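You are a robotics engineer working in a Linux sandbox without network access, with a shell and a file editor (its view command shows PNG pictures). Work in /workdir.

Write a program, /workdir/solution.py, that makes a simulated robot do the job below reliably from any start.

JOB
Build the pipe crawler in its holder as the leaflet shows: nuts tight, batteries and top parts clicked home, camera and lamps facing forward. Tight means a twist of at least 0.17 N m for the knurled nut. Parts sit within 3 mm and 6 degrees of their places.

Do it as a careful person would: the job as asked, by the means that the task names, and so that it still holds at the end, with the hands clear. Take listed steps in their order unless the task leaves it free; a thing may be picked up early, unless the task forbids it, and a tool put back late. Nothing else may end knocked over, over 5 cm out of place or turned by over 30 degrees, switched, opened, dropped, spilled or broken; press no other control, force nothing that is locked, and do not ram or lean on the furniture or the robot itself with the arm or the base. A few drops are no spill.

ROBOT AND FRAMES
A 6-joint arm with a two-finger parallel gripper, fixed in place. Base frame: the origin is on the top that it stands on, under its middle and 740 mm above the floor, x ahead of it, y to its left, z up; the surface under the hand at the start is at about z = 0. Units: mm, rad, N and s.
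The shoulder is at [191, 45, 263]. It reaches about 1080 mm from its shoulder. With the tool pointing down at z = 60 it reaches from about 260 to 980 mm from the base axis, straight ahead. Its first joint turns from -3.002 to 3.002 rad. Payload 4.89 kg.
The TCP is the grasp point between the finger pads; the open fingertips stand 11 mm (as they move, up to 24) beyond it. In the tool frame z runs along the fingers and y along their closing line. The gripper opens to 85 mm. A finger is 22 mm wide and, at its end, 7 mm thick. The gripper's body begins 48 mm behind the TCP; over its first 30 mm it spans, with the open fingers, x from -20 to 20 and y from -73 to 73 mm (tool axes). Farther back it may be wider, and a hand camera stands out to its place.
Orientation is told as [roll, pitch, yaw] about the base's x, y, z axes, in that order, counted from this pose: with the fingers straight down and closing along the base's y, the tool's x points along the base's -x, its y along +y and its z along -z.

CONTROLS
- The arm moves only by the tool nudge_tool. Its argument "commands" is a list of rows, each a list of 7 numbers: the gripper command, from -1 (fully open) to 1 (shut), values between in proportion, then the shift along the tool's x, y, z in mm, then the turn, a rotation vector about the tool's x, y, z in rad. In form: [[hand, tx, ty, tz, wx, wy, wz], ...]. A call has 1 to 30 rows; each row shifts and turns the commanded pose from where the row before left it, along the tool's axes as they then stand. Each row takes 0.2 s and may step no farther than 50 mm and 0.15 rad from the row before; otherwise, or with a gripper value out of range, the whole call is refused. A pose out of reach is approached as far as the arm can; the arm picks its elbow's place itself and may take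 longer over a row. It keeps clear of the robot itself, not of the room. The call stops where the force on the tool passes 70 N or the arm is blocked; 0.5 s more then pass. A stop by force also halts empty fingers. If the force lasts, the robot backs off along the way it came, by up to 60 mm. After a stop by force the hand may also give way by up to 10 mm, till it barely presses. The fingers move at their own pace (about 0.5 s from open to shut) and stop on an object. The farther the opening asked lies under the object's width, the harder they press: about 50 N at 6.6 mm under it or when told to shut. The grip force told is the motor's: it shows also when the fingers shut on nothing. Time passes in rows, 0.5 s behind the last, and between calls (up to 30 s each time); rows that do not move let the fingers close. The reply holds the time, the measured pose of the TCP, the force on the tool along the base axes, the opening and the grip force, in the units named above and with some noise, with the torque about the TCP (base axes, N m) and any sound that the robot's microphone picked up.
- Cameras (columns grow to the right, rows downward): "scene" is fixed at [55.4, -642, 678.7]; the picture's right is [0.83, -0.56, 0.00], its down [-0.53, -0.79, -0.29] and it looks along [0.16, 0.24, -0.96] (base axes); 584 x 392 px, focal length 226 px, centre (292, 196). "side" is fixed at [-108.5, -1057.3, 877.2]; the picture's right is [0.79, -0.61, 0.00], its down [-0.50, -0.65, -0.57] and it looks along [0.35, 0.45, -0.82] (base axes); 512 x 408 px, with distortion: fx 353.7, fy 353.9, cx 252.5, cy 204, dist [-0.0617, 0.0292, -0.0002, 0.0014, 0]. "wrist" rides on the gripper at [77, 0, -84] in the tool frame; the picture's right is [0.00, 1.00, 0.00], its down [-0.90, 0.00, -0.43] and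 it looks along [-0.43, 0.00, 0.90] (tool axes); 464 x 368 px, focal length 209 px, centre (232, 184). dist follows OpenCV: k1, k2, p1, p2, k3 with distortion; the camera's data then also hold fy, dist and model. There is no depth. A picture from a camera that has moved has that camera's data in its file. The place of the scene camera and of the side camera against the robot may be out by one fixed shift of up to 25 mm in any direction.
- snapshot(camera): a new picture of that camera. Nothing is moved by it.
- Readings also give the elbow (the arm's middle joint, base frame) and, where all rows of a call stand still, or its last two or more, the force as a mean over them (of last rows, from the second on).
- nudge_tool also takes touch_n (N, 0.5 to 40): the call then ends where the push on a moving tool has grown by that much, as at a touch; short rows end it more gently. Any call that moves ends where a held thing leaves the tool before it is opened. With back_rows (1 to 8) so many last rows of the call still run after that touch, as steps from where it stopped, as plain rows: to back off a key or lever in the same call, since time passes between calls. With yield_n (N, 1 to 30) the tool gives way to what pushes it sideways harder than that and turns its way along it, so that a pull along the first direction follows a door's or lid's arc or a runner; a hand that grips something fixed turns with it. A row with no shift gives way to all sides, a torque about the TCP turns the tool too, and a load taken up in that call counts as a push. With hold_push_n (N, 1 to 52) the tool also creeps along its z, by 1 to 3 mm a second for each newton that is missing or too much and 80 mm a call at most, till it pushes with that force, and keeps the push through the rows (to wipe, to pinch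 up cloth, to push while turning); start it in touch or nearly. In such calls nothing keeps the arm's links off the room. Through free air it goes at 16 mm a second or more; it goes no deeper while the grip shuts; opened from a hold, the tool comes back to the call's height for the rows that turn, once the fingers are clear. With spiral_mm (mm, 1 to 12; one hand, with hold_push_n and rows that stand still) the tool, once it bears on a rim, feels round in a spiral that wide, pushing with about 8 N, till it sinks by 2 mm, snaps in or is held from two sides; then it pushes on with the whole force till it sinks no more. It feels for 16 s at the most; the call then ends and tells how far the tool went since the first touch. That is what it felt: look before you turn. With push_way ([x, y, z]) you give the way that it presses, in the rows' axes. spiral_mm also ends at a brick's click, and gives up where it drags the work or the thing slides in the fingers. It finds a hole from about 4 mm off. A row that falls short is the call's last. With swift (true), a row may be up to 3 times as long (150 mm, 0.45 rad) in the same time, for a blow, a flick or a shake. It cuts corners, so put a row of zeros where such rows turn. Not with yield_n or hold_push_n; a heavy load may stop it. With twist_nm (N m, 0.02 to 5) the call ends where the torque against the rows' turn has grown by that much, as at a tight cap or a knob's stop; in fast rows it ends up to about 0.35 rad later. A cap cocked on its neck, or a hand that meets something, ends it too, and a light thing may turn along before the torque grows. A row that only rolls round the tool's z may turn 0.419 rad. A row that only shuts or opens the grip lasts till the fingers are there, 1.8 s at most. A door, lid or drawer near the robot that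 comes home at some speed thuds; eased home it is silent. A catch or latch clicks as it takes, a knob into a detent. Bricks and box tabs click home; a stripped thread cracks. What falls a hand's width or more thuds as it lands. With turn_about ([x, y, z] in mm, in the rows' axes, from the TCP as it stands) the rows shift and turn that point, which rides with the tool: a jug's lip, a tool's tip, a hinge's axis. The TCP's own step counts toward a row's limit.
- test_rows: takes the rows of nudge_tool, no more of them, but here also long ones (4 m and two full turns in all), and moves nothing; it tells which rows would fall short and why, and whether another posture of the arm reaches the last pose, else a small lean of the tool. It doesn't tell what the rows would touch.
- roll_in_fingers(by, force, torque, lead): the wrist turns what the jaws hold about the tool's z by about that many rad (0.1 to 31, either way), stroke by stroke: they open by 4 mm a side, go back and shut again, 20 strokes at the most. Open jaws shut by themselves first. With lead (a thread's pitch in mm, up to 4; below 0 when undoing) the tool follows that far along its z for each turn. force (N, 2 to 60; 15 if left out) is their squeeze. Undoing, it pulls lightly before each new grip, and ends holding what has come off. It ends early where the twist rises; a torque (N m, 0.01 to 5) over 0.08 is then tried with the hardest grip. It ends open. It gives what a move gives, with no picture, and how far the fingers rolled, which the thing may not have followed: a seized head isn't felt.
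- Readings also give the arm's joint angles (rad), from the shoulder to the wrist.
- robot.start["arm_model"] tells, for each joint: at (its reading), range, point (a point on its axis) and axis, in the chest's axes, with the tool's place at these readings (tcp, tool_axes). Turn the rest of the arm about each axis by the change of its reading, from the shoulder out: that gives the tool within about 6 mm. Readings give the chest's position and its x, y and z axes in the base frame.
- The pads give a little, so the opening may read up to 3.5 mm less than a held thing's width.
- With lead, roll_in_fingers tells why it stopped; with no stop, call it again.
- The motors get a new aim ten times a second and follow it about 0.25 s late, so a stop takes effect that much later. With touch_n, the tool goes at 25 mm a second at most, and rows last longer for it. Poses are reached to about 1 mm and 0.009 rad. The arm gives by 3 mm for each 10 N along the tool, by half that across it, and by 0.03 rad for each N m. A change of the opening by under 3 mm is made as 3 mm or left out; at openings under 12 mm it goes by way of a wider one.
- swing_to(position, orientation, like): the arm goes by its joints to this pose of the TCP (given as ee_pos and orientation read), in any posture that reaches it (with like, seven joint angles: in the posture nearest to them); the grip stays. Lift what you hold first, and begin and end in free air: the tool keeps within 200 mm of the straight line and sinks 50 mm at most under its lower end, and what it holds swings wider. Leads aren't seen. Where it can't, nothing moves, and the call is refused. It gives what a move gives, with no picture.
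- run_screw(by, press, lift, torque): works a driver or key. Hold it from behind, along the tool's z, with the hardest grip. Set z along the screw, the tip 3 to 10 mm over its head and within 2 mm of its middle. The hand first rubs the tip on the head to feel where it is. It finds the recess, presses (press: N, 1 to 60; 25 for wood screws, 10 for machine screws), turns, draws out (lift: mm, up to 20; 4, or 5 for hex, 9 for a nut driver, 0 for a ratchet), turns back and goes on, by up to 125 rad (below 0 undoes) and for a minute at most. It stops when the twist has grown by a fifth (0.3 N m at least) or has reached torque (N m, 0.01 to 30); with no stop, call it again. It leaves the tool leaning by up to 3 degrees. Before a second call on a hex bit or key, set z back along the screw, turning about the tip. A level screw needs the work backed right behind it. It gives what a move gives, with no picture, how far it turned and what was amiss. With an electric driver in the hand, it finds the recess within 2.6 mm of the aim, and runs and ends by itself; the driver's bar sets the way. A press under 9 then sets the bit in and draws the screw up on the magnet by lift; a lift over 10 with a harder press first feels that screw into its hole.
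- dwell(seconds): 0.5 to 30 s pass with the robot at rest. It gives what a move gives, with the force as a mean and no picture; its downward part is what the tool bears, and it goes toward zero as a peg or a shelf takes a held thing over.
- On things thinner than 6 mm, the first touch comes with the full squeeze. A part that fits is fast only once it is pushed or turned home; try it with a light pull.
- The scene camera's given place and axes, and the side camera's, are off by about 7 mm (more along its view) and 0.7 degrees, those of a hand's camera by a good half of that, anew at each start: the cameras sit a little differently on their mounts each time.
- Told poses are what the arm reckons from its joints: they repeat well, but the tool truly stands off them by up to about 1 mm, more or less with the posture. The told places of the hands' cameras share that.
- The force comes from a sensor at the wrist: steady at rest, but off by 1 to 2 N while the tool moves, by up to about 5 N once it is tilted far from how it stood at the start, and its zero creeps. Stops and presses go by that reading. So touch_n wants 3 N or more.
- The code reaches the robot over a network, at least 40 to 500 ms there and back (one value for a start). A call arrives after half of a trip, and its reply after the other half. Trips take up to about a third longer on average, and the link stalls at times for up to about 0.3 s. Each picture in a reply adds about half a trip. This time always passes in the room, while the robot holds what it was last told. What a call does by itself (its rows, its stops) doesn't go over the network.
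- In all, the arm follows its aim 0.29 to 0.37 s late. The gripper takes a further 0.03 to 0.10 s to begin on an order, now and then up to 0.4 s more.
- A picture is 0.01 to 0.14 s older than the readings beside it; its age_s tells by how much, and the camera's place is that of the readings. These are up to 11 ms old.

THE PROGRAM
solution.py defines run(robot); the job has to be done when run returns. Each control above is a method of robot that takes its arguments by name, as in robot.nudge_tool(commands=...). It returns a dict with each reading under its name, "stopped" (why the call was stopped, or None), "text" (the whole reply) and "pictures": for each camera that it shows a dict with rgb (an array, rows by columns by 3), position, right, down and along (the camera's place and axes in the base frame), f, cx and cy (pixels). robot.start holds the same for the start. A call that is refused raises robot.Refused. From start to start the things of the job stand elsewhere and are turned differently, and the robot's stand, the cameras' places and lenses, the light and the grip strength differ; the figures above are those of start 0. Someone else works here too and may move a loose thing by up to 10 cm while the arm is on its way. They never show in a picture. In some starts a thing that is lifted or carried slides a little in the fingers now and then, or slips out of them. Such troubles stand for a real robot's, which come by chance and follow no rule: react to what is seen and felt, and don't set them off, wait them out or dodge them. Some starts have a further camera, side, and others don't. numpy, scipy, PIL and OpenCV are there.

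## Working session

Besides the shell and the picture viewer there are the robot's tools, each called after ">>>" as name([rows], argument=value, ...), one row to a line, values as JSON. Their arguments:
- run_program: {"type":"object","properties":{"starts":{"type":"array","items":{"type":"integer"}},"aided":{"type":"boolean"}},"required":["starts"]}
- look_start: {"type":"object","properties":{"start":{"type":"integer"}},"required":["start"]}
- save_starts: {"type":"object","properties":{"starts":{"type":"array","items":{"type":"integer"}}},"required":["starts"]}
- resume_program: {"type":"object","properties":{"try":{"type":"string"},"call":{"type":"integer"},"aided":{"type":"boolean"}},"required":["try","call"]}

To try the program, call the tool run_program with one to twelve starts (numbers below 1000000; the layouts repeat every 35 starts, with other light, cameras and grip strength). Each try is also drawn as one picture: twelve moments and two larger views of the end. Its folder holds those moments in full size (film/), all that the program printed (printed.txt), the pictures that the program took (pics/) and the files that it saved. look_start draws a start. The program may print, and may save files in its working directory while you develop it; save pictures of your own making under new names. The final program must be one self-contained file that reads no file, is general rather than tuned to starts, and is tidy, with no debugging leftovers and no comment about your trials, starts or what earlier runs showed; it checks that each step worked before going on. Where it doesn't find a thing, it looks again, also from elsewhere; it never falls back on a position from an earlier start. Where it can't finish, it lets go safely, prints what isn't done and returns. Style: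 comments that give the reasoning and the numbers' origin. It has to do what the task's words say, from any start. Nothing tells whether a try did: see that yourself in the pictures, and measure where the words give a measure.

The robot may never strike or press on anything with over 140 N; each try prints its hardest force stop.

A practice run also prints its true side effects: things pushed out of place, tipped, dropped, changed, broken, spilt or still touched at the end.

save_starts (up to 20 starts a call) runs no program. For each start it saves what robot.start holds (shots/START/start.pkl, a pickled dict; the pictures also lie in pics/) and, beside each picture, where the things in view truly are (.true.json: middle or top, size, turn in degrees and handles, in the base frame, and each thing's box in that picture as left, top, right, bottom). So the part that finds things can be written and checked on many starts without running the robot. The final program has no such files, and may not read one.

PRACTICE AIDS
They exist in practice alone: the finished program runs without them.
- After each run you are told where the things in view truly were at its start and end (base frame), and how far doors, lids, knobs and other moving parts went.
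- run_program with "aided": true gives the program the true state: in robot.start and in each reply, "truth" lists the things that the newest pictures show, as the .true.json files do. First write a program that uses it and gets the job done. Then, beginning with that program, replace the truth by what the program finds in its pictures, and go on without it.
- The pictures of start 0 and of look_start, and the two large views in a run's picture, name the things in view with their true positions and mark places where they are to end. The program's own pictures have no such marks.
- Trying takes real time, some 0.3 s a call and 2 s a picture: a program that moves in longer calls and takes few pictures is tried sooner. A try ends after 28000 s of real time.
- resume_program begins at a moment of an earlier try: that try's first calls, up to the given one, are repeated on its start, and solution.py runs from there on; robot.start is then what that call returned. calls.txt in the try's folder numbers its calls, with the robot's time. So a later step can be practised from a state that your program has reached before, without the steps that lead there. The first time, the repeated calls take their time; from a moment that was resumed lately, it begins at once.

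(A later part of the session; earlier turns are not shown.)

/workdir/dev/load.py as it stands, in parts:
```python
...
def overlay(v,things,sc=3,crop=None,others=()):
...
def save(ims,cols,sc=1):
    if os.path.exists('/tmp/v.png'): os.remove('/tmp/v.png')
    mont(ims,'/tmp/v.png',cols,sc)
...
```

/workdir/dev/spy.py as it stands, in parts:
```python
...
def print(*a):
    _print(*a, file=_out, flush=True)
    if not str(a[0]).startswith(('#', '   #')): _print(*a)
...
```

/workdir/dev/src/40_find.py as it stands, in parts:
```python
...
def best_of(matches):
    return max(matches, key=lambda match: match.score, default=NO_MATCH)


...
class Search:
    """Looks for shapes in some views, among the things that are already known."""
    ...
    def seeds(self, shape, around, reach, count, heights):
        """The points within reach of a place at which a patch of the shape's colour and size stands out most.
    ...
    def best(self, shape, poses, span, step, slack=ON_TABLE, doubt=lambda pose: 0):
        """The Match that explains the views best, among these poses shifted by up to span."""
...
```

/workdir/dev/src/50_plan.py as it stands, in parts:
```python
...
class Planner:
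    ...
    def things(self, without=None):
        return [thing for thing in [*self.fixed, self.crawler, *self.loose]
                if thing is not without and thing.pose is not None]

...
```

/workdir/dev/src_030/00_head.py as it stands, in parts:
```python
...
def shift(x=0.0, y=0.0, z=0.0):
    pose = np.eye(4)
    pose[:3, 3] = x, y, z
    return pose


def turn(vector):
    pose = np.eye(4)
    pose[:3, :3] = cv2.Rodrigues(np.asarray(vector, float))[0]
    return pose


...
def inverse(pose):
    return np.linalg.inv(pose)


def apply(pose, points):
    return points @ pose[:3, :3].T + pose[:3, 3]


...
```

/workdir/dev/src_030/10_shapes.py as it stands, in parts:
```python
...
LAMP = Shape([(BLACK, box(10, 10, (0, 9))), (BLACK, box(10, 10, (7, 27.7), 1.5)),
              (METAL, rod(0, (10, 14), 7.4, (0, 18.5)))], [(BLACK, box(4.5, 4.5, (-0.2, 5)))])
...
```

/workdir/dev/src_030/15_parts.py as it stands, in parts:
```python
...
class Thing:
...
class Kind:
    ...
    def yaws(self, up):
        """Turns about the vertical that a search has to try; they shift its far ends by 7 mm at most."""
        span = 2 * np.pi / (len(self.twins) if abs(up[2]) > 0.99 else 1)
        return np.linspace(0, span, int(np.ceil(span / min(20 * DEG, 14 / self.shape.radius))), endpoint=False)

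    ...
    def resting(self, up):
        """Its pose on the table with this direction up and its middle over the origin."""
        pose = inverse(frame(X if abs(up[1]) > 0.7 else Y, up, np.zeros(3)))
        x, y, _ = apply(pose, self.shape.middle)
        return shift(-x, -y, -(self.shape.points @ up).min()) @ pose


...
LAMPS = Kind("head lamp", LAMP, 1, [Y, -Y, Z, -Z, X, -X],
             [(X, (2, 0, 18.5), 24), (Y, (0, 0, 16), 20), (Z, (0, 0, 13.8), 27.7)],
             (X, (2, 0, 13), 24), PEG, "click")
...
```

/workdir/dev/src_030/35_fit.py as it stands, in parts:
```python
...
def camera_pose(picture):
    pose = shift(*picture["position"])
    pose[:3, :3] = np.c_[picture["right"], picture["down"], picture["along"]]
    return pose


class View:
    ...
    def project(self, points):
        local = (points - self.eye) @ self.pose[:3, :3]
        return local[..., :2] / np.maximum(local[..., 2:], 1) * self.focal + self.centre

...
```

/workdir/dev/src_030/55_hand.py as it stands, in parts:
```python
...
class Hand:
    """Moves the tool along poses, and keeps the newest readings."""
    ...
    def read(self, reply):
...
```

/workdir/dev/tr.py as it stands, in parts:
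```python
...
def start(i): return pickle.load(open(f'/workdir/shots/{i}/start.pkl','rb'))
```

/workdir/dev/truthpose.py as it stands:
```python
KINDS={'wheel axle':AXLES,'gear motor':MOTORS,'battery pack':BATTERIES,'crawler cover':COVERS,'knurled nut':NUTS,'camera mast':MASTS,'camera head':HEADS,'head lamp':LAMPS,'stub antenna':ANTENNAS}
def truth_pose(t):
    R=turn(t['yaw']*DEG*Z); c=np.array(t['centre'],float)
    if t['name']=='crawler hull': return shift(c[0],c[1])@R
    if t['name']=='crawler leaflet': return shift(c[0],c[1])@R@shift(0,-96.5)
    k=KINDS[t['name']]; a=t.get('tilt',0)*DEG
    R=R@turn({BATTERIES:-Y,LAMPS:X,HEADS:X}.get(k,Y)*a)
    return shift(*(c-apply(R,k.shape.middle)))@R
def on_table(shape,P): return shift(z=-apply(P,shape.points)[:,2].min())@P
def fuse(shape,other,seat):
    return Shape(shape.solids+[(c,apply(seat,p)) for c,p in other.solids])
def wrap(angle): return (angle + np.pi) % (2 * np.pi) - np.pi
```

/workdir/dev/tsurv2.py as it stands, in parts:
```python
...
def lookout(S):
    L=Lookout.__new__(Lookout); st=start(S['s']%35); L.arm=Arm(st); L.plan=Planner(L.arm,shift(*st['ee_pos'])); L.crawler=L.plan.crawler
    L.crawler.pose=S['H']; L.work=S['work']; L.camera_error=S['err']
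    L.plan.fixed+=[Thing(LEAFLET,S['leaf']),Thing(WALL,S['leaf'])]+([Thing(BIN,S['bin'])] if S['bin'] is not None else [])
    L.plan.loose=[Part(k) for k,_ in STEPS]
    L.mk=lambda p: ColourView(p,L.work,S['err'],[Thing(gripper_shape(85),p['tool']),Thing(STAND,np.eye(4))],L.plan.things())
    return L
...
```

View /tmp/v.png

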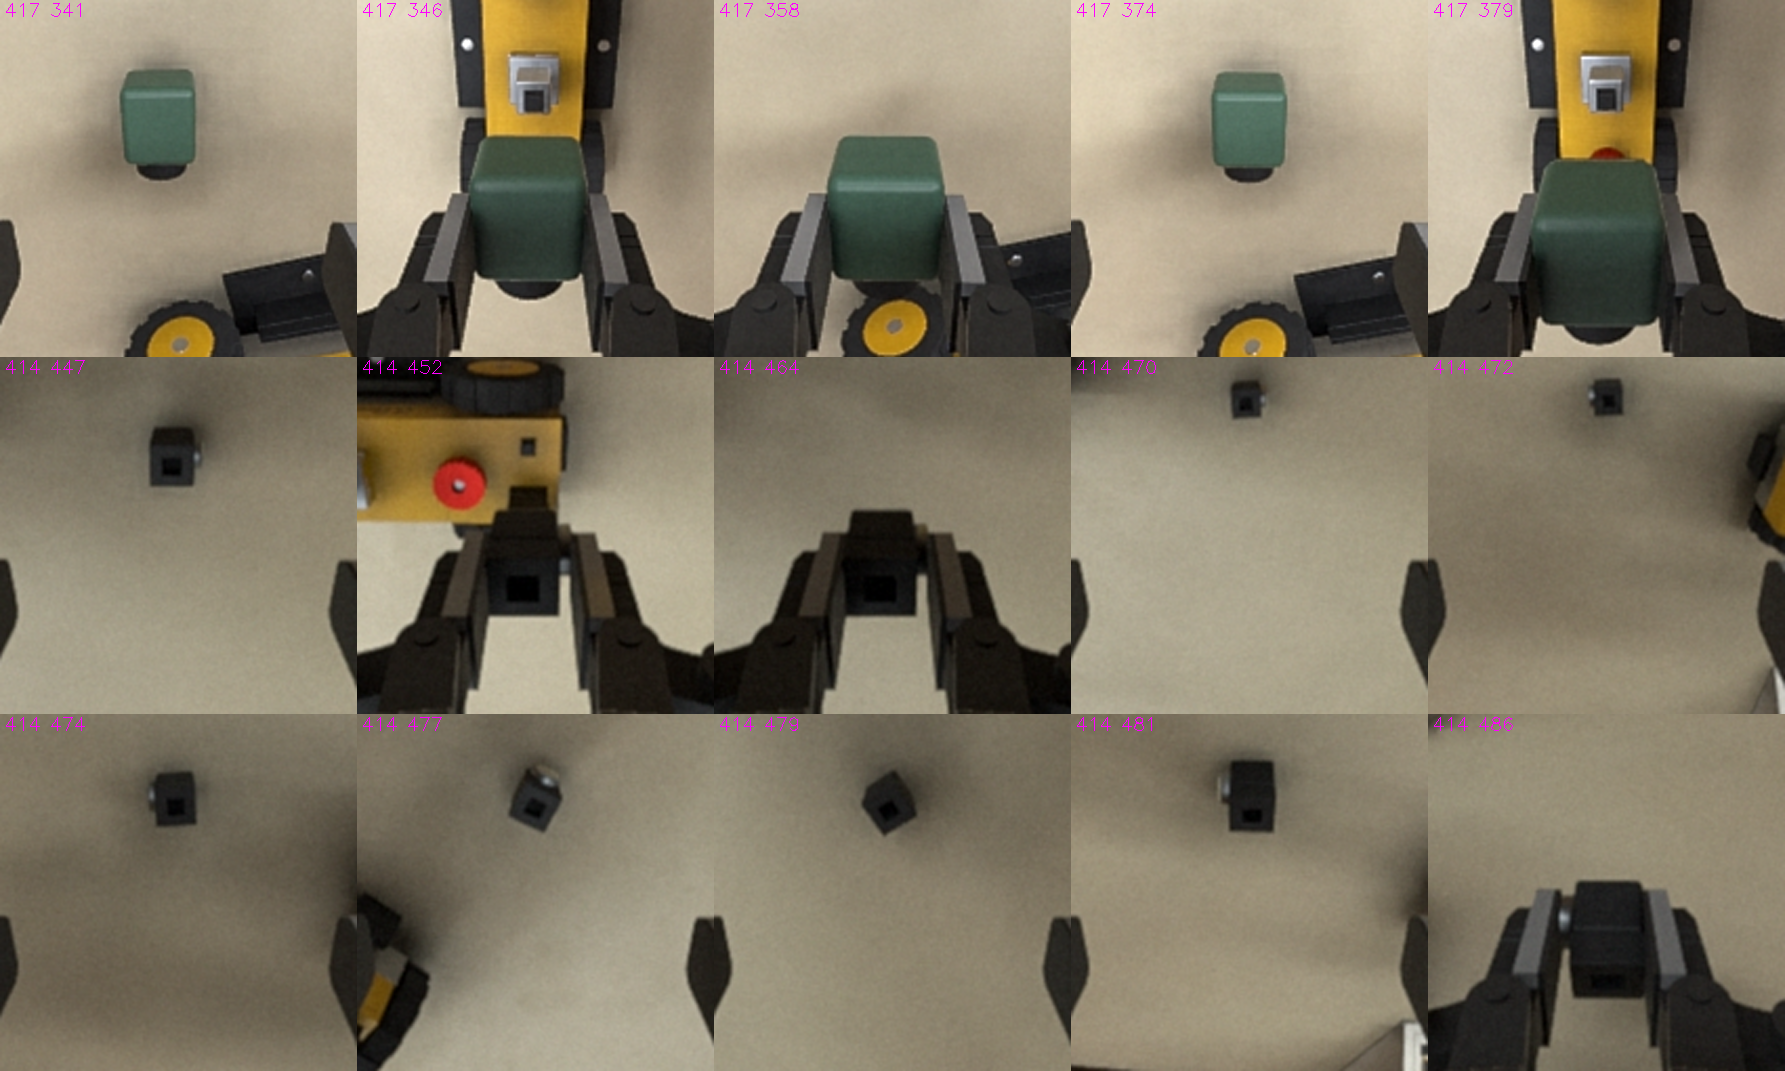

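```bash
cd /workdir/dev; cat > tlamp.py <<'EOF'
import sys; sys.argv=sys.argv[:1]; exec(open('tsurv2.py').read())
D={S['s']:S for S in pickle.load(open('surveys.pkl','rb'))}
def shots(s):
    folder=glob.glob(f'/workdir/runs/03[013]_start{s}')[0]
    calls=[l.split() for l in open(folder+'/calls.txt') if 'snapshot' in l]
    st=start(s%35); cit=inverse(Hand(type('R',(),{'start':st})).pose)@camera_pose(st['pictures']['wrist']); out={}
    for c,f in zip(calls,sorted(glob.glob(folder+'/pics/*_wrist.json'))[1:]):
        p=json.load(open(f)); p['file']=f[:-5]+'.png'; p['n']=int(c[0])
        for k in ('position','right','down','along'): p[k]=np.array(p[k])
        p['tool']=camera_pose(p)@inverse(cit); out[p['n']]=p
    return out
def loaded(p): p['rgb']=np.array(Image.open(p['file']).convert('RGB')); return p
def readings(se,place):
    out=[]
    for up in LAMPS.ups:
        m=se.best(LAMP,[shift(*place[:2])@turn(y*Z)@LAMPS.resting(up) for y in LAMPS.yaws(up)],12,2.5); out.append(m)
    return out
EOF
./py <<'EOF'
exec(open('tlamp.py').read())
S=D[414]; L=lookout(S); P=shots(414); ims=[]
for ns in ((434,),(436,),(447,),(474,477,479),(481,)):
    vs=[L.mk(loaded(P[n])) for n in ns]; se=Search(vs,L.plan.things())
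    t=P[ns[0]]['tool']; guess=t[:3,3]+t[:3,2]*(12-t[2,3])/t[2,2]
    seed=se.seeds(LAMP,guess,90,1,[14])[0]; R=readings(se,seed)
    print(ns,seed.round(),[f'{u}:{m.score:.3f}' for u,m in zip(('Y','-Y','Z','-Z','X','-X'),R)])
    m=best_of(R); ims.append(overlay(vs[0],[Thing(LAMP,m.pose)],5,(300,300))); 
    c=vs[0].project(apply(m.pose,LAMP.middle)).astype(int); im=vs[0].rgb[c[1]-30:c[1]+30,c[0]-30:c[0]+30]; ims.append(cv2.resize((np.clip(im/120,0,1)**0.7*255).astype(np.uint8),None,fx=5,fy=5,interpolation=cv2.INTER_CUBIC))
save(ims[0::2]+ims[1::2],5)
EOF
```

```text
(434,) [ 832. -624.   14.] ['Y:0.680', '-Y:0.664', 'Z:0.649', '-Z:0.559', 'X:0.523', '-X:0.601']
(436,) [ 831. -624.   14.] ['Y:0.671', '-Y:0.680', 'Z:0.620', '-Z:0.563', 'X:0.517', '-X:0.599']
(447,) [ 707. -423.   14.] ['Y:0.559', '-Y:0.622', 'Z:0.683', '-Z:0.699', 'X:0.504', '-X:0.583']
(474, 477, 479) [ 707. -424.   14.] ['Y:0.507', '-Y:0.495', 'Z:0.714', '-Z:0.729', 'X:0.408', '-X:0.533']
(481,) [ 709. -421.   14.] ['Y:0.730', '-Y:0.665', 'Z:0.716', '-Z:0.721', 'X:0.518', '-X:0.680']
```

View /tmp/v.png

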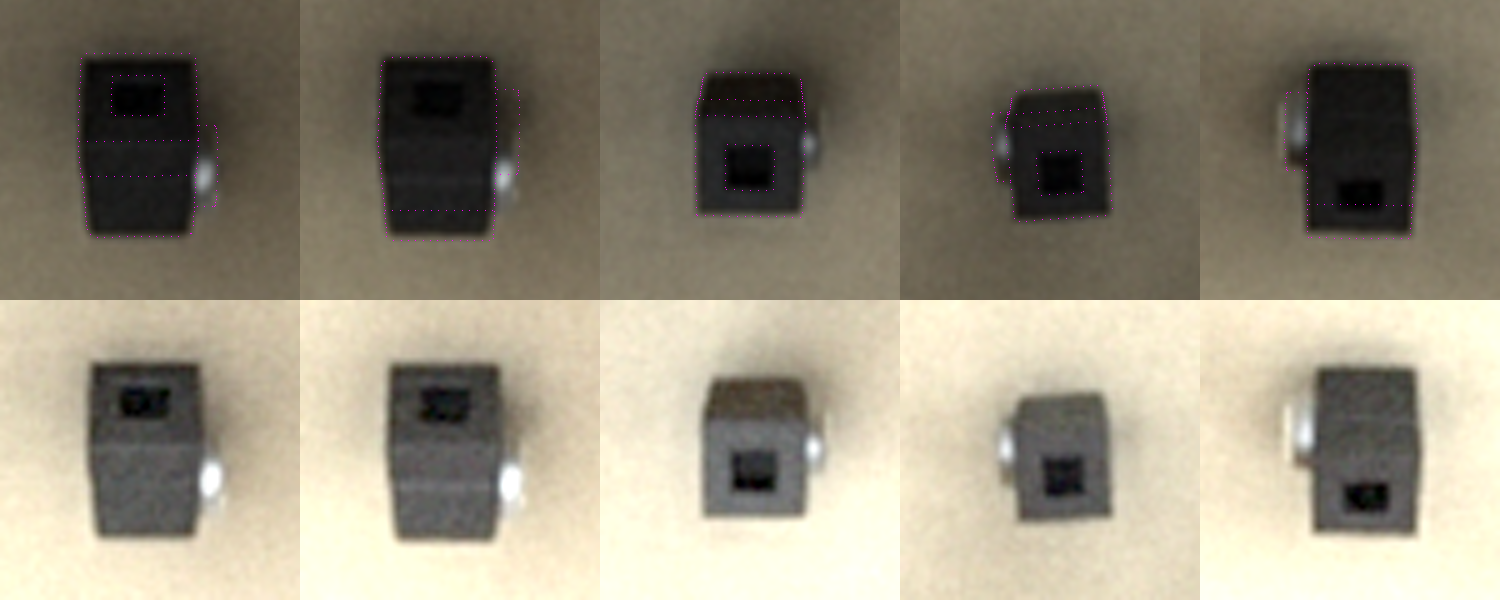

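```bash
cd /workdir; md5sum solution.py dev/final_030.py; wc -l solution.py; ls dev dev/src; diff -r dev/src dev/src_030
```

```text
776370380615d72e8eca0fc111074087  solution.py
776370380615d72e8eca0fc111074087  dev/final_030.py
1910 solution.py
dev:
build.sh
drop.py
ed.py
faronly.py
final_030.py
lib0.py
load.py
m2.py
m3.py
measure.py
mont.py
peaks.pkl
peek.py
probe_head.py
pull.py
py
retight.py
scenes.pkl
show.py
solution_020.py
spy.py
src
src_011
src_016
src_019
src_020b
src_026
src_030
src_ctx4_before
src_ctx5_before
stub.py
surv_after.txt
surv_before.txt
surveyonly.py
surveys.pkl
t1.py
t10.py
t2.py
t3.py
t4.py
t5.py
t6.py
t7.py
t8.py
t9.py
tcal.py
tcoverflip.py
tdbg.py
tdbg2.py
tfalse.py
tfar.py
tfit.py
tflip.py
tfollow.py
tfollow2.py
theld.py
theld2.py
thull.py
thull2.py
tipped.py
tlabel.py
tlamp.py
tloc.py
tlow.py
tmast.py
tmast2.py
tmast3.py
tmast4.py
tmast5.py
tmoved.py
tnut2.py
tnutset.py
tparts.py
tplan.py
tplan2.py
tplot.py
tr.py
treach.py
truthpose.py
tseat.py
tseeds.py
tslide.py
tstudy.py
tsurv2.py
tsurvey.py
ttilt.py
tumble.py
view404.png
view420.png
view420b.png
view432.png
view433.png

dev/src:
00_head.py
10_shapes.py
15_parts.py
30_arm.py
35_fit.py
40_find.py
50_plan.py
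55_hand.py
58_look.py
60_job.py
diff -r dev/src/40_find.py dev/src_030/40_find.py
162,165c162
<         """The points within reach of a place at which a patch of the shape's colour and size stands out most.
< 
<         Things on the floor make such patches too, but they are seen only from afar, and with no bench round them.
<         """
---
>         """The points within reach of a place at which a patch of the shape's colour and size stands out most."""
170c167
<             sums = np.zeros((*points.shape[:2], 3), np.float32)
---
>             sums = np.zeros((*points.shape[:2], 2), np.float32)
172c169,170
<                 told = np.max([view.tell(points, colour, self.known[view]) for colour in shape.main_colours], axis=0)
---
>                 agrees, _, telling = np.max([view.tell(points, colour, self.known[view])
>                                              for colour in shape.main_colours], axis=0)
174,178c172,174
<                 sums += np.dstack(told) * nearness ** 4
<             (filled, _, seen), (spilt, strange, seen_round) = [
<                 cv2.split(cv2.GaussianBlur(sums, (0, 0), width)) for width in (3, 8)]
<             patch = filled / (seen + seen_round / 5 + 1e-3) - spilt / (seen_round + 1e-3)
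<             trust = (seen_round - strange * self.on_bench) / (seen_round + seen_round.max() / 10 + 1e-3)
---
>                 sums += np.dstack([agrees, telling]) * nearness ** 4
>             narrow, wide = [cv2.GaussianBlur(sums, (0, 0), width) for width in (3, 8)]
>             patch = narrow[..., 0] / (narrow[..., 1] + wide[..., 1] / 5 + 1e-3) - wide[..., 0] / (wide[..., 1] + 1e-3)
181c177
<             peaks += zip((patch * trust)[tops], points[tops])
---
>             peaks += zip(patch[tops], points[tops])
diff -r dev/src/50_plan.py dev/src_030/50_plan.py
203c203
<         chosen, doubtful = [], [tool[:3, 3] for tool in self.barred]     # something unseen may lie there
---
>         chosen = []
205c205
<             if len(chosen) < 8 and free[k] > 30 and all(np.linalg.norm(points[k] - p) > 70 for p in chosen + doubtful):
---
>             if len(chosen) < 8 and free[k] > 30 and all(np.linalg.norm(points[k] - p) > 70 for p in chosen):
```

```bash
cd /workdir; cat dev/tlamp.py; cat dev/build.sh; cat dev/py
```

```text
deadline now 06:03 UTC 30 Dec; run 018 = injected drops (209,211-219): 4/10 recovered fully
dev/tumble.py = drop parts on the table & recover (run 019; t*_kind.pkl datasets)
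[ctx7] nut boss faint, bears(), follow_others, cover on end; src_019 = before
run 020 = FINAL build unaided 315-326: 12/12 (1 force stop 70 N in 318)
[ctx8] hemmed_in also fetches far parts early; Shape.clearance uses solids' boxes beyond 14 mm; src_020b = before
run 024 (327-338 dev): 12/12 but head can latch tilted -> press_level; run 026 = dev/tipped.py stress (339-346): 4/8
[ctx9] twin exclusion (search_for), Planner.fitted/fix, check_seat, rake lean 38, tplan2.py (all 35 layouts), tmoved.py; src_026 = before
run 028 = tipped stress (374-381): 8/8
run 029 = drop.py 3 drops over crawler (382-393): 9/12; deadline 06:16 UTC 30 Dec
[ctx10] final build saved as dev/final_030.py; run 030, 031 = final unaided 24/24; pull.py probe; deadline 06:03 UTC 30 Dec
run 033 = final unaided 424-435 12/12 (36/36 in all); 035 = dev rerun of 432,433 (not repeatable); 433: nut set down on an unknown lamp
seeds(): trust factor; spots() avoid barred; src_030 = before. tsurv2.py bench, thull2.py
import sys; sys.argv=sys.argv[:1]; exec(open('tsurv2.py').read())
D={S['s']:S for S in pickle.load(open('surveys.pkl','rb'))}
def shots(s):
    folder=glob.glob(f'/workdir/runs/03[013]_start{s}')[0]
    calls=[l.split() for l in open(folder+'/calls.txt') if 'snapshot' in l]
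    st=start(s%35); cit=inverse(Hand(type('R',(),{'start':st})).pose)@camera_pose(st['pictures']['wrist']); out={}
    for c,f in zip(calls,sorted(glob.glob(folder+'/pics/*_wrist.json'))[1:]):
        p=json.load(open(f)); p['file']=f[:-5]+'.png'; p['n']=int(c[0])
        for k in ('position','right','down','along'): p[k]=np.array(p[k])
        p['tool']=camera_pose(p)@inverse(cit); out[p['n']]=p
    return out
def loaded(p): p['rgb']=np.array(Image.open(p['file']).convert('RGB')); return p
def readings(se,place):
    out=[]
    for up in LAMPS.ups:
        m=se.best(LAMP,[shift(*place[:2])@turn(y*Z)@LAMPS.resting(up) for y in LAMPS.yaws(up)],12,2.5); out.append(m)
    return out
#!/bin/bash
# build.sh final | dev [extra files]
cd /workdir/dev
mode=$1; shift
case $mode in
 final) cat src/*.py > ../solution.py;;
 dev) cat src/*.py truthpose.py spy.py "$@" > ../solution.py;;
esac
python3 -c "exec(open('/workdir/solution.py').read())" && wc -l ../solution.py
#!/bin/bash
cd /workdir/dev; rm -f /tmp/v.png; OMP_NUM_THREADS=1 exec python3 - "$@"
```

```bash
cd /workdir/dev; cat src/00_head.py src/10_shapes.py src/15_parts.py
```

```text
"""Builds the pipe crawler in its holder, in the order of the leaflet.

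Every thing is known by a small solid model. Fitting that model to the hand camera's pictures
gives its pose; the same models serve as obstacles for planning. A part that lies on its side,
or out of comfortable reach, is first stood on a free spot. It is then taken from straight above,
felt into its place and checked there: by the snap of its catch, by its torque, or by sight.

Units are mm, rad and N. A pose is a 4 x 4 matrix, in the base frame unless said otherwise.
"""
import collections
import contextlib
import copy
import functools
import itertools

import cv2
import numpy as np
from scipy.spatial import ConvexHull
from scipy.spatial.distance import cdist
from scipy.spatial.transform import Rotation

DEG = np.pi / 180
X, Y, Z = np.eye(3)


class Setback(Exception):
    """A step did not work; looking again and planning anew may still get it done."""


class Impasse(Exception):
    """The job can't be finished."""


# ---------------------------------------------------------------------------------------- poses

def shift(x=0.0, y=0.0, z=0.0):
    pose = np.eye(4)
    pose[:3, 3] = x, y, z
    return pose


def turn(vector):
    pose = np.eye(4)
    pose[:3, :3] = cv2.Rodrigues(np.asarray(vector, float))[0]
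    return pose


def frame(y_axis, z_axis, origin):
    """The pose with this z axis, and a y axis as near to the given one as can be."""
    z_axis = unit(z_axis)
    y_axis = unit(y_axis - z_axis * (y_axis @ z_axis))
    pose = shift(*origin)
    pose[:3, :3] = np.c_[np.cross(y_axis, z_axis), y_axis, z_axis]
    return pose


def inverse(pose):
    return np.linalg.inv(pose)


def apply(pose, points):
    return points @ pose[:3, :3].T + pose[:3, 3]


def unit(vectors):
    return vectors / (np.linalg.norm(vectors, axis=-1, keepdims=True) + 1e-12)


def turn_vector(pose):
    return Rotation.from_matrix(pose[:3, :3]).as_rotvec()


def angle_between(a, b):
    return np.arccos(np.clip(((a[:3, :3] * b[:3, :3]).sum() - 1) / 2, -1, 1))


def distance(a, b):
    return np.linalg.norm(a[:3, 3] - b[:3, 3])


def blend(a, b, share):
    """The pose that lies this share of the straight way from a to b."""
    pose = a @ turn(share * turn_vector(inverse(a) @ b))
    pose[:3, 3] += share * (b[:3, 3] - a[:3, 3])
    return pose


def ramp(value, zero, one):
    return np.clip((value - zero) / (one - zero), 0, 1)


# --------------------------------------------------------------------------------------- shapes

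BLACK, METAL, YELLOW, ORANGE, RED, GREEN, BLUE, PRINT, PAPER, BENCH = range(10)


def box(x, y, z, rounding=0.0):
    """Corner points of a box. A span is (from, to), or one number for that much to each side."""
    spans = np.array([(-s, s) if np.isscalar(s) else s for s in (x, y, z)], float)
    signs = np.array(list(itertools.product((-1, 1), repeat=3)))
    half = (spans[:, 1] - spans[:, 0])[None] / 2
    if rounding:
        arcs = [v for v in itertools.product(range(3), repeat=3) if sum(v) == 2]
        half = half - rounding + rounding * unit(np.array(arcs, float))
    return spans.mean(1) + (signs[:, None] * half).reshape(-1, 3)


def rod(axis, span, radius, at=(0, 0), end_radius=None, sides=16):
    """Corner points of a cylinder or cone along the x, y or z axis (0, 1 or 2)."""
    angles = np.arange(sides) * 2 * np.pi / sides
    circle = np.c_[np.cos(angles), np.sin(angles)]
    return np.vstack([np.insert(circle * r + at, axis, level, axis=1)
                      for level, r in zip(span, (radius, end_radius or radius))])


class Shape:
    """A union of convex solids, each given as (colour, corner points).

    Marks (holes, pockets, print) are solids that stand 0.2 mm proud of the face that bears them:
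    so they show their outline and colour like any other solid. They are no obstacles.
    Solids whose numbers are given as faint stand against their own colour; no edge is expected of them.
    """

    def __init__(self, solids, marks=(), faint=()):
        self.solids, self.marks = list(solids), list(marks)
        self.colours = np.array([colour for colour, _ in [*solids, *marks]])
        planes, edges, volumes = [], [], []
        for number, (_, points) in enumerate([*solids, *marks]):
            hull = ConvexHull(points)
            volumes.append(hull.volume * (number < len(solids)))
            planes.append(np.unique(hull.equations.round(4), axis=0))
            normals = hull.equations[:, :3]
            for face, corner in np.ndindex(hull.neighbors.shape):
                other = hull.neighbors[face, corner]
                if face < other and normals[face] @ normals[other] < 0.9999 and number not in faint:
                    ends = points[np.delete(hull.simplices[face], corner)]
                    edges.append([*ends, normals[face], normals[other]])
        self.planes = np.vstack(planes).astype(np.float32)
        self.first_plane = np.cumsum([0] + [len(p) for p in planes[:-1]])
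        self.edges = np.array(edges)
        self.points = np.vstack([points for _, points in solids])
        self.boxes = np.array([[[bound(points, 0)] for _, points in solids] for bound in (np.min, np.max)])
        self.low, self.high = self.points.min(0), self.points.max(0)
        self.middle = (self.low + self.high) / 2
        self.radius = np.linalg.norm(self.points - self.middle, axis=1).max()
        bulk = np.bincount(self.colours, volumes)
        self.main_colours = np.flatnonzero(bulk > bulk.max() / 5)
        self.core = np.vstack([(points + points.mean(0)) / 2 for (_, points), volume in zip(solids, volumes)
                               if volume > max(volumes) / 5])

    def joined(self, other, pose):
        """This shape with another one fixed to it in this pose."""
        return Shape(*[own + [(colour, apply(pose, points)) for colour, points in added]
                       for own, added in ((self.solids, other.solids), (self.marks, other.marks))])

    def hit(self, eye, rays):
        """For each ray from the eye: how many ray lengths to the first solid, and its colour."""
        room = -(self.planes[:, :3] @ eye + self.planes[:, 3]).astype(np.float32)[:, None]
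        rate = self.planes[:, :3] @ rays.T.astype(np.float32) + np.float32(1e-9)
        crossing = room / rate
        enter = np.maximum.reduceat(np.where(rate < 0, crossing, 0), self.first_plane)
        leave = np.minimum.reduceat(np.where(rate > 0, crossing, np.inf), self.first_plane)
        enter[enter >= leave] = np.inf
        depth = enter.min(0)
        return depth, np.where(np.isfinite(depth), self.colours[enter.argmin(0)], -1)

    def outline(self, eye, spacing):
        """Points on the contours and creases that the eye sees, and the edges' directions there."""
        start, end, left, right = self.edges.transpose(1, 0, 2)
        seen_left, seen_right = ((eye - start) * left).sum(1) > 0, ((eye - start) * right).sum(1) > 0
        crease = (left * right).sum(1) < 0.55
        shown = (seen_left ^ seen_right) | (seen_left & crease)
        start, way = start[shown], (end - start)[shown]
        lengths = np.linalg.norm(way, axis=1)
        ends = np.cumsum(lengths)
        along = np.arange(spacing / 2, lengths.sum(), spacing)
        edge = np.searchsorted(ends, along)
        points = start[edge] + way[edge] * (1 - (ends[edge] - along) / lengths[edge])[:, None]
        free = self.hit(eye, points - eye)[0] > 1 - 0.15 / np.linalg.norm(points - eye, axis=1)
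        return points[free], unit(way[edge][free])

    def clearance(self, points):
        """A lower bound of each point's distance from the shape; below 0 inside it.

        Close by it goes by the faces' planes, which errs on the safe side round a corner: so no corner
        slips between the points of a 14 mm lattice. Farther off, the solids' boxes tell more nearly.
        """
        heights = self.planes[:, :3] @ points.T + self.planes[:, 3:]
        heights = np.maximum.reduceat(heights, self.first_plane)[:len(self.solids)]
        off_box = np.linalg.norm(points - np.clip(points, *self.boxes), axis=2)
        return np.where(off_box > 14, np.maximum(heights, off_box), heights).min(0)


# The kit's dimensions, by photogrammetry with the hand camera. Each part's frame is as it sits
# in the crawler: x forward, z up, the origin in the middle of its foot (an axle's: on its axis).
BOTH = (-1, 1)
AXLE_X, STUD_X, BATTERY_X = 79, 60, 37
AXLE_Z, POCKET_FLOOR, HULL_TOP, COVER_TOP, STUD_TOP, MAST_TOP = 38, 27, 44, 72, 82, 112
LAMP_X, LAMP_Y, ANTENNA_X = 94, 16, -94
PEG = 7

# The hull's and the holder's origin is on the table.
HULL_SOLIDS = [(METAL, box(110, 29, (22, HULL_TOP))),
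               *[(METAL, rod(2, (HULL_TOP, STUD_TOP), 2.9, (s * STUD_X, 0), sides=10)) for s in BOTH]]
HULL_POCKETS = [(METAL, box((x - half, x + half), y, (40, HULL_TOP + 0.2))) for x, half, y in [
    (0, 17.8, 18.8), *[(s * BATTERY_X, 12.8, 18.8) for s in BOTH],
    *[(s * AXLE_X, half, y) for s in BOTH
      for half, y in ((11.8, 18.8), (4.8, (-28.8, -18.8)), (4.8, (18.8, 28.8)))]]]
HOLDER_SOLIDS = [(BLACK, box(50, 60, (0, 3))), (BLACK, box(115, 17, (0, 30)))]
HULL = Shape(HULL_SOLIDS, HULL_POCKETS)
HULL_IN_HOLDER = Shape(HULL_SOLIDS + HOLDER_SOLIDS, HULL_POCKETS)
AXLE = Shape([*[(BLACK, rod(1, (32 * s, 48 * s), 33, sides=24)) for s in BOTH],
              (METAL, rod(1, (-33, 33), 4, sides=10)), (YELLOW, rod(1, (-5.9, 5.9), 8.8))],
             [(YELLOW, rod(1, (31.6 * s, 48.4 * s), 18.8)) for s in BOTH])
MOTOR = Shape([(BLACK, box(16.8, 17.9, (0, 24))), (METAL, rod(0, (-17, 17), 12, (0, 25)))])
BATTERY = Shape([(BLUE, box(12, 17.9, (0.3, 36.9)))],
                [(PRINT, box(12.2, 11.5, (27.5, 33))), (PRINT, box(12.2, 9.5, (18.5, 24)))])
COVER = Shape([(YELLOW, box(109.8, 29, (0, 27.8))), (BLACK, box(6.8, 6.8, (27.8, 34.8))),
               *[(BLACK, box(3.8, 3.8, (27.8, 34.8)) + (x, y, 0))
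                 for x, y in ((ANTENNA_X, 0), (LAMP_X, LAMP_Y), (LAMP_X, -LAMP_Y))]],
              [(BLACK, rod(2, (20, 28), 3.8, (s * STUD_X, 0), sides=12)) for s in BOTH])
NUT = Shape([(RED, rod(2, (5.2, 15.2), 12.7, sides=24)), (RED, rod(2, (0, 5.2), 7, sides=16))],
            [(BLACK, rod(2, (-0.2, 15.4), 3.2, sides=12))], faint=[1])
MAST = Shape([(METAL, box(13.8, 13.8, (0, 13.8))), (METAL, box(8.6, 8.6, (13.8, 39.8))),
              (BLACK, box(4.8, 4.8, (39.8, 47.3)))], [(BLACK, box(7.4, 7.4, (-0.2, 5)))])
HEAD = Shape([(GREEN, box(14, 14, (0, 9.1))), (GREEN, box((-20, 16), 16, (9.1, 40), 3.3)),
              (BLACK, rod(0, (16, 24.8), 11.9, (0, 25)))], [(BLACK, box(5.5, 5.5, (-0.2, 5)))])
LAMP = Shape([(BLACK, box(10, 10, (0, 9))), (BLACK, box(10, 10, (7, 27.7), 1.5)),
              (METAL, rod(0, (10, 14), 7.4, (0, 18.5)))], [(BLACK, box(4.5, 4.5, (-0.2, 5)))])
ANTENNA = Shape([(ORANGE, box(10.9, 10.9, (0, 9))), (ORANGE, rod(2, (9, 14), 10.7)),
                 (ORANGE, rod(2, (14, 18), 10.7, end_radius=6)),
                 (ORANGE, rod(2, (17, 55.5), 5.9, end_radius=4.9, sides=12))],
                [(BLACK, box(4.5, 4.5, (-0.2, 5)))])
# What is only kept clear of. The leaflet leans back by 27 degrees; its origin is on its lower edge.
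LEAFLET = Shape([(PAPER, apply(turn(-27 * DEG * X), box(210, (0, 2), (0, 297))))])
WALL = Shape([(METAL, box(2000, (190, 900), (0, 2000)))])
BIN = Shape([(RED, box(75, 118, (0, 125)))])
STAND = Shape([(BLACK, box((-130, 152), (-212, 145), (0, 100))),
               (BLACK, rod(2, (100, 330), 78, (60, 0))), (BLACK, rod(2, (100, 1200), 36, (-90, -160)))])


# ---------------------------------------------------------------------------------------- parts

class Thing:
    def __init__(self, shape, pose=None):
        self.shape, self.pose = shape, pose

    @property
    def middle(self):
        return apply(self.pose, self.shape.middle)

    def clearance(self, points):
        return self.shape.clearance(apply(inverse(self.pose), points))

    def overlaps(self, other):
        """Whether the other thing reaches halfway into the bulk of this one."""
        return other.clearance(apply(self.pose, self.shape.core)).min() < 0

    def hit(self, eye, rays):
        return self.shape.hit(apply(inverse(self.pose), eye), rays @ self.pose[:3, :3])


class Kind:
    """A kind of part.

    folds: in how many turns about its z axis it looks and works the same.
    ups:   its directions that can point up when it rests on the table, the usual one first.
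    grips: (closing line, middle, width) for each pair of faces by which it can be moved about.
    hold:  (closing line, fingertips' place, width) for fitting it from above.
    entry: how far above its seat it starts to engage.
    joint: what keeps it there: "weight", "click" or "thread".
    rolls: whether it is round about its y axis.
    """

    def __init__(self, name, shape, folds, ups, grips, hold, entry, joint, rolls=False):
        self.name, self.shape, self.entry, self.joint = name, shape, entry, joint
        self.twins = [turn(2 * np.pi * k / folds * Z) for k in range(folds)]
        self.alike = [twin @ turn(k * 15 * DEG * Y) for twin in self.twins for k in range(24 if rolls else 1)]
        self.ups = unit(np.array(ups, float))
        self.grips, self.hold = grips, hold

    def yaws(self, up):
        """Turns about the vertical that a search has to try; they shift its far ends by 7 mm at most."""
        span = 2 * np.pi / (len(self.twins) if abs(up[2]) > 0.99 else 1)
        return np.linspace(0, span, int(np.ceil(span / min(20 * DEG, 14 / self.shape.radius))), endpoint=False)

    def plainest(self, pose):
        """Of the poses that look the same, the one that is nearest to a way of resting."""
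        return max((pose @ same for same in self.alike),
                   key=lambda same: (self.ups @ same[2, :3]).max() + same[2, 2] / 99)

    def askew(self, pose, other):
        """The angle between two poses of the part, leaving out turns that make no difference."""
        return min(angle_between(pose @ same, other) for same in self.alike)

    def lodged(self, pose, seat):
        """Whether the part has entered this seat, so that a push or a turn may get it home."""
        x, y, z = pose[:3, 3] - seat[:3, 3]
        return np.hypot(x, y) < 8 and z < self.entry - 1 and self.askew(pose, seat) < 16 * DEG

    def settled(self, pose):
        """The direction that comes out on top if the part is put down as it is."""
        return self.ups[np.argmax(self.ups @ pose[2, :3])]

    def attitudes(self):
        """Turns some 25 degrees apart that cover all the ways in which the part can look."""
        chosen, alike = np.eye(4)[None], np.array(self.alike)
        for vector in Rotation.random(4000, random_state=0).as_rotvec():
            traces = np.einsum("aij,bij->ab", chosen[:, :3, :3], (turn(vector) @ alike)[:, :3, :3])
            if traces.max() < 1 + 2 * np.cos(25 * DEG):
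                chosen = np.vstack([chosen, [turn(vector)]])
        return chosen

    def resting(self, up):
        """Its pose on the table with this direction up and its middle over the origin."""
        pose = inverse(frame(X if abs(up[1]) > 0.7 else Y, up, np.zeros(3)))
        x, y, _ = apply(pose, self.shape.middle)
        return shift(-x, -y, -(self.shape.points @ up).min()) @ pose


class Part(Thing):
    """A loose part; its pose is None while its whereabouts are unknown."""

    def __init__(self, kind, pose=None):
        super().__init__(kind.shape, pose)
        self.kind = kind
        self.last_place = None

    def lose(self, place):
        """Forgets the pose, but not where to look first."""
        self.pose, self.last_place = None, place


AXLES = Kind("wheel axle", AXLE, 2, [Z, Y],
             [(Y, (0, 40, 19), 16), (Y, (0, -40, 19), 16), (X, (0, 0, 0), 17.6), (X, (0, 40, 0), 66)],
             (Y, (0, 40, 9), 16), 16, "weight", rolls=True)
MOTORS = Kind("gear motor", MOTOR, 2, [Z, X, Y],
              [(X, (0, 0, 22), 34), (Y, (0, 0, 15), 35.8)], (X, (0, 0, 19), 34), 17, "weight")
BATTERIES = Kind("battery pack", BATTERY, 2, [X, Z, Y, -Z],
                 [(Y, (0, 0, 22), 35.8), (X, (0, 0, 22), 24), (Z, (0, 0, 18.6), 36.6)],
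                 (Y, (0, 0, 20), 35.8), 17, "click")
COVERS = Kind("cover", COVER, 1, [Z, -Z, Y, -Y, X, -X],
              [*[(Y, (x, 0, 17), 58) for x in (0, -40, 40, -75, 75)], (X, (0, 0, 31), 13.6)],
              (Y, (0, 0, 8), 58), 38, "weight")
NUTS = Kind("knurled nut", NUT, 12, [Z, -Z, X],
            [(turn(k * 30 * DEG * Z)[:3, 1], (0, 0, 10), 25.4) for k in range(6)],
            (Y, (0, 0, 4), 25.4), STUD_TOP - COVER_TOP, "thread")
MASTS = Kind("camera mast", MAST, 4, [(-1, 0, -0.197), Z],
             [*[(c, (0, 0, z), w) for z, w in ((9, 27.6), (32, 17.2)) for c in (Y, X)], (Z, (0, 0, 23.6), 47.3)],
             (Y, (0, 0, 15), 17.2), PEG, "click")
HEADS = Kind("camera head", HEAD, 1, [Y, -Y, Z, -Z, X],
             [(X, (2.4, 0, 25), 44.8), (Y, (-2, 0, 25), 32), (Z, (0, 0, 20), 40)],
             (Y, (0, 0, 13), 32), 7.5, "click")
LAMPS = Kind("head lamp", LAMP, 1, [Y, -Y, Z, -Z, X, -X],
             [(X, (2, 0, 18.5), 24), (Y, (0, 0, 16), 20), (Z, (0, 0, 13.8), 27.7)],
             (X, (2, 0, 13), 24), PEG, "click")
ANTENNAS = Kind("antenna", ANTENNA, 4, [(-1, 0, -0.135), Z],
                [(c, (0, 0, z), w) for z, w in ((7, 21.8), (36, 11.2)) for c in (Y, X)],
                (Y, (0, 0, 3), 21.8), PEG, "click")

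# The leaflet's steps, each with the part's seat in the hull's frame.
STEPS = [*[(AXLES, shift(s * AXLE_X, 0, AXLE_Z)) for s in BOTH],
         (MOTORS, shift(0, 0, POCKET_FLOOR)),
         *[(BATTERIES, shift(s * BATTERY_X, 0, POCKET_FLOOR)) for s in BOTH],
         (COVERS, shift(0, 0, HULL_TOP)),
         *[(NUTS, shift(s * STUD_X, 0, COVER_TOP)) for s in BOTH],
         (MASTS, shift(0, 0, COVER_TOP)),
         (HEADS, shift(0, 0, MAST_TOP)),
         (ANTENNAS, shift(ANTENNA_X, 0, COVER_TOP)),
         *[(LAMPS, shift(LAMP_X, s * LAMP_Y, COVER_TOP)) for s in BOTH]]
FINISHED = functools.reduce(lambda shape, step: shape.joined(step[0].shape, step[1]), STEPS, HULL_IN_HOLDER)
```

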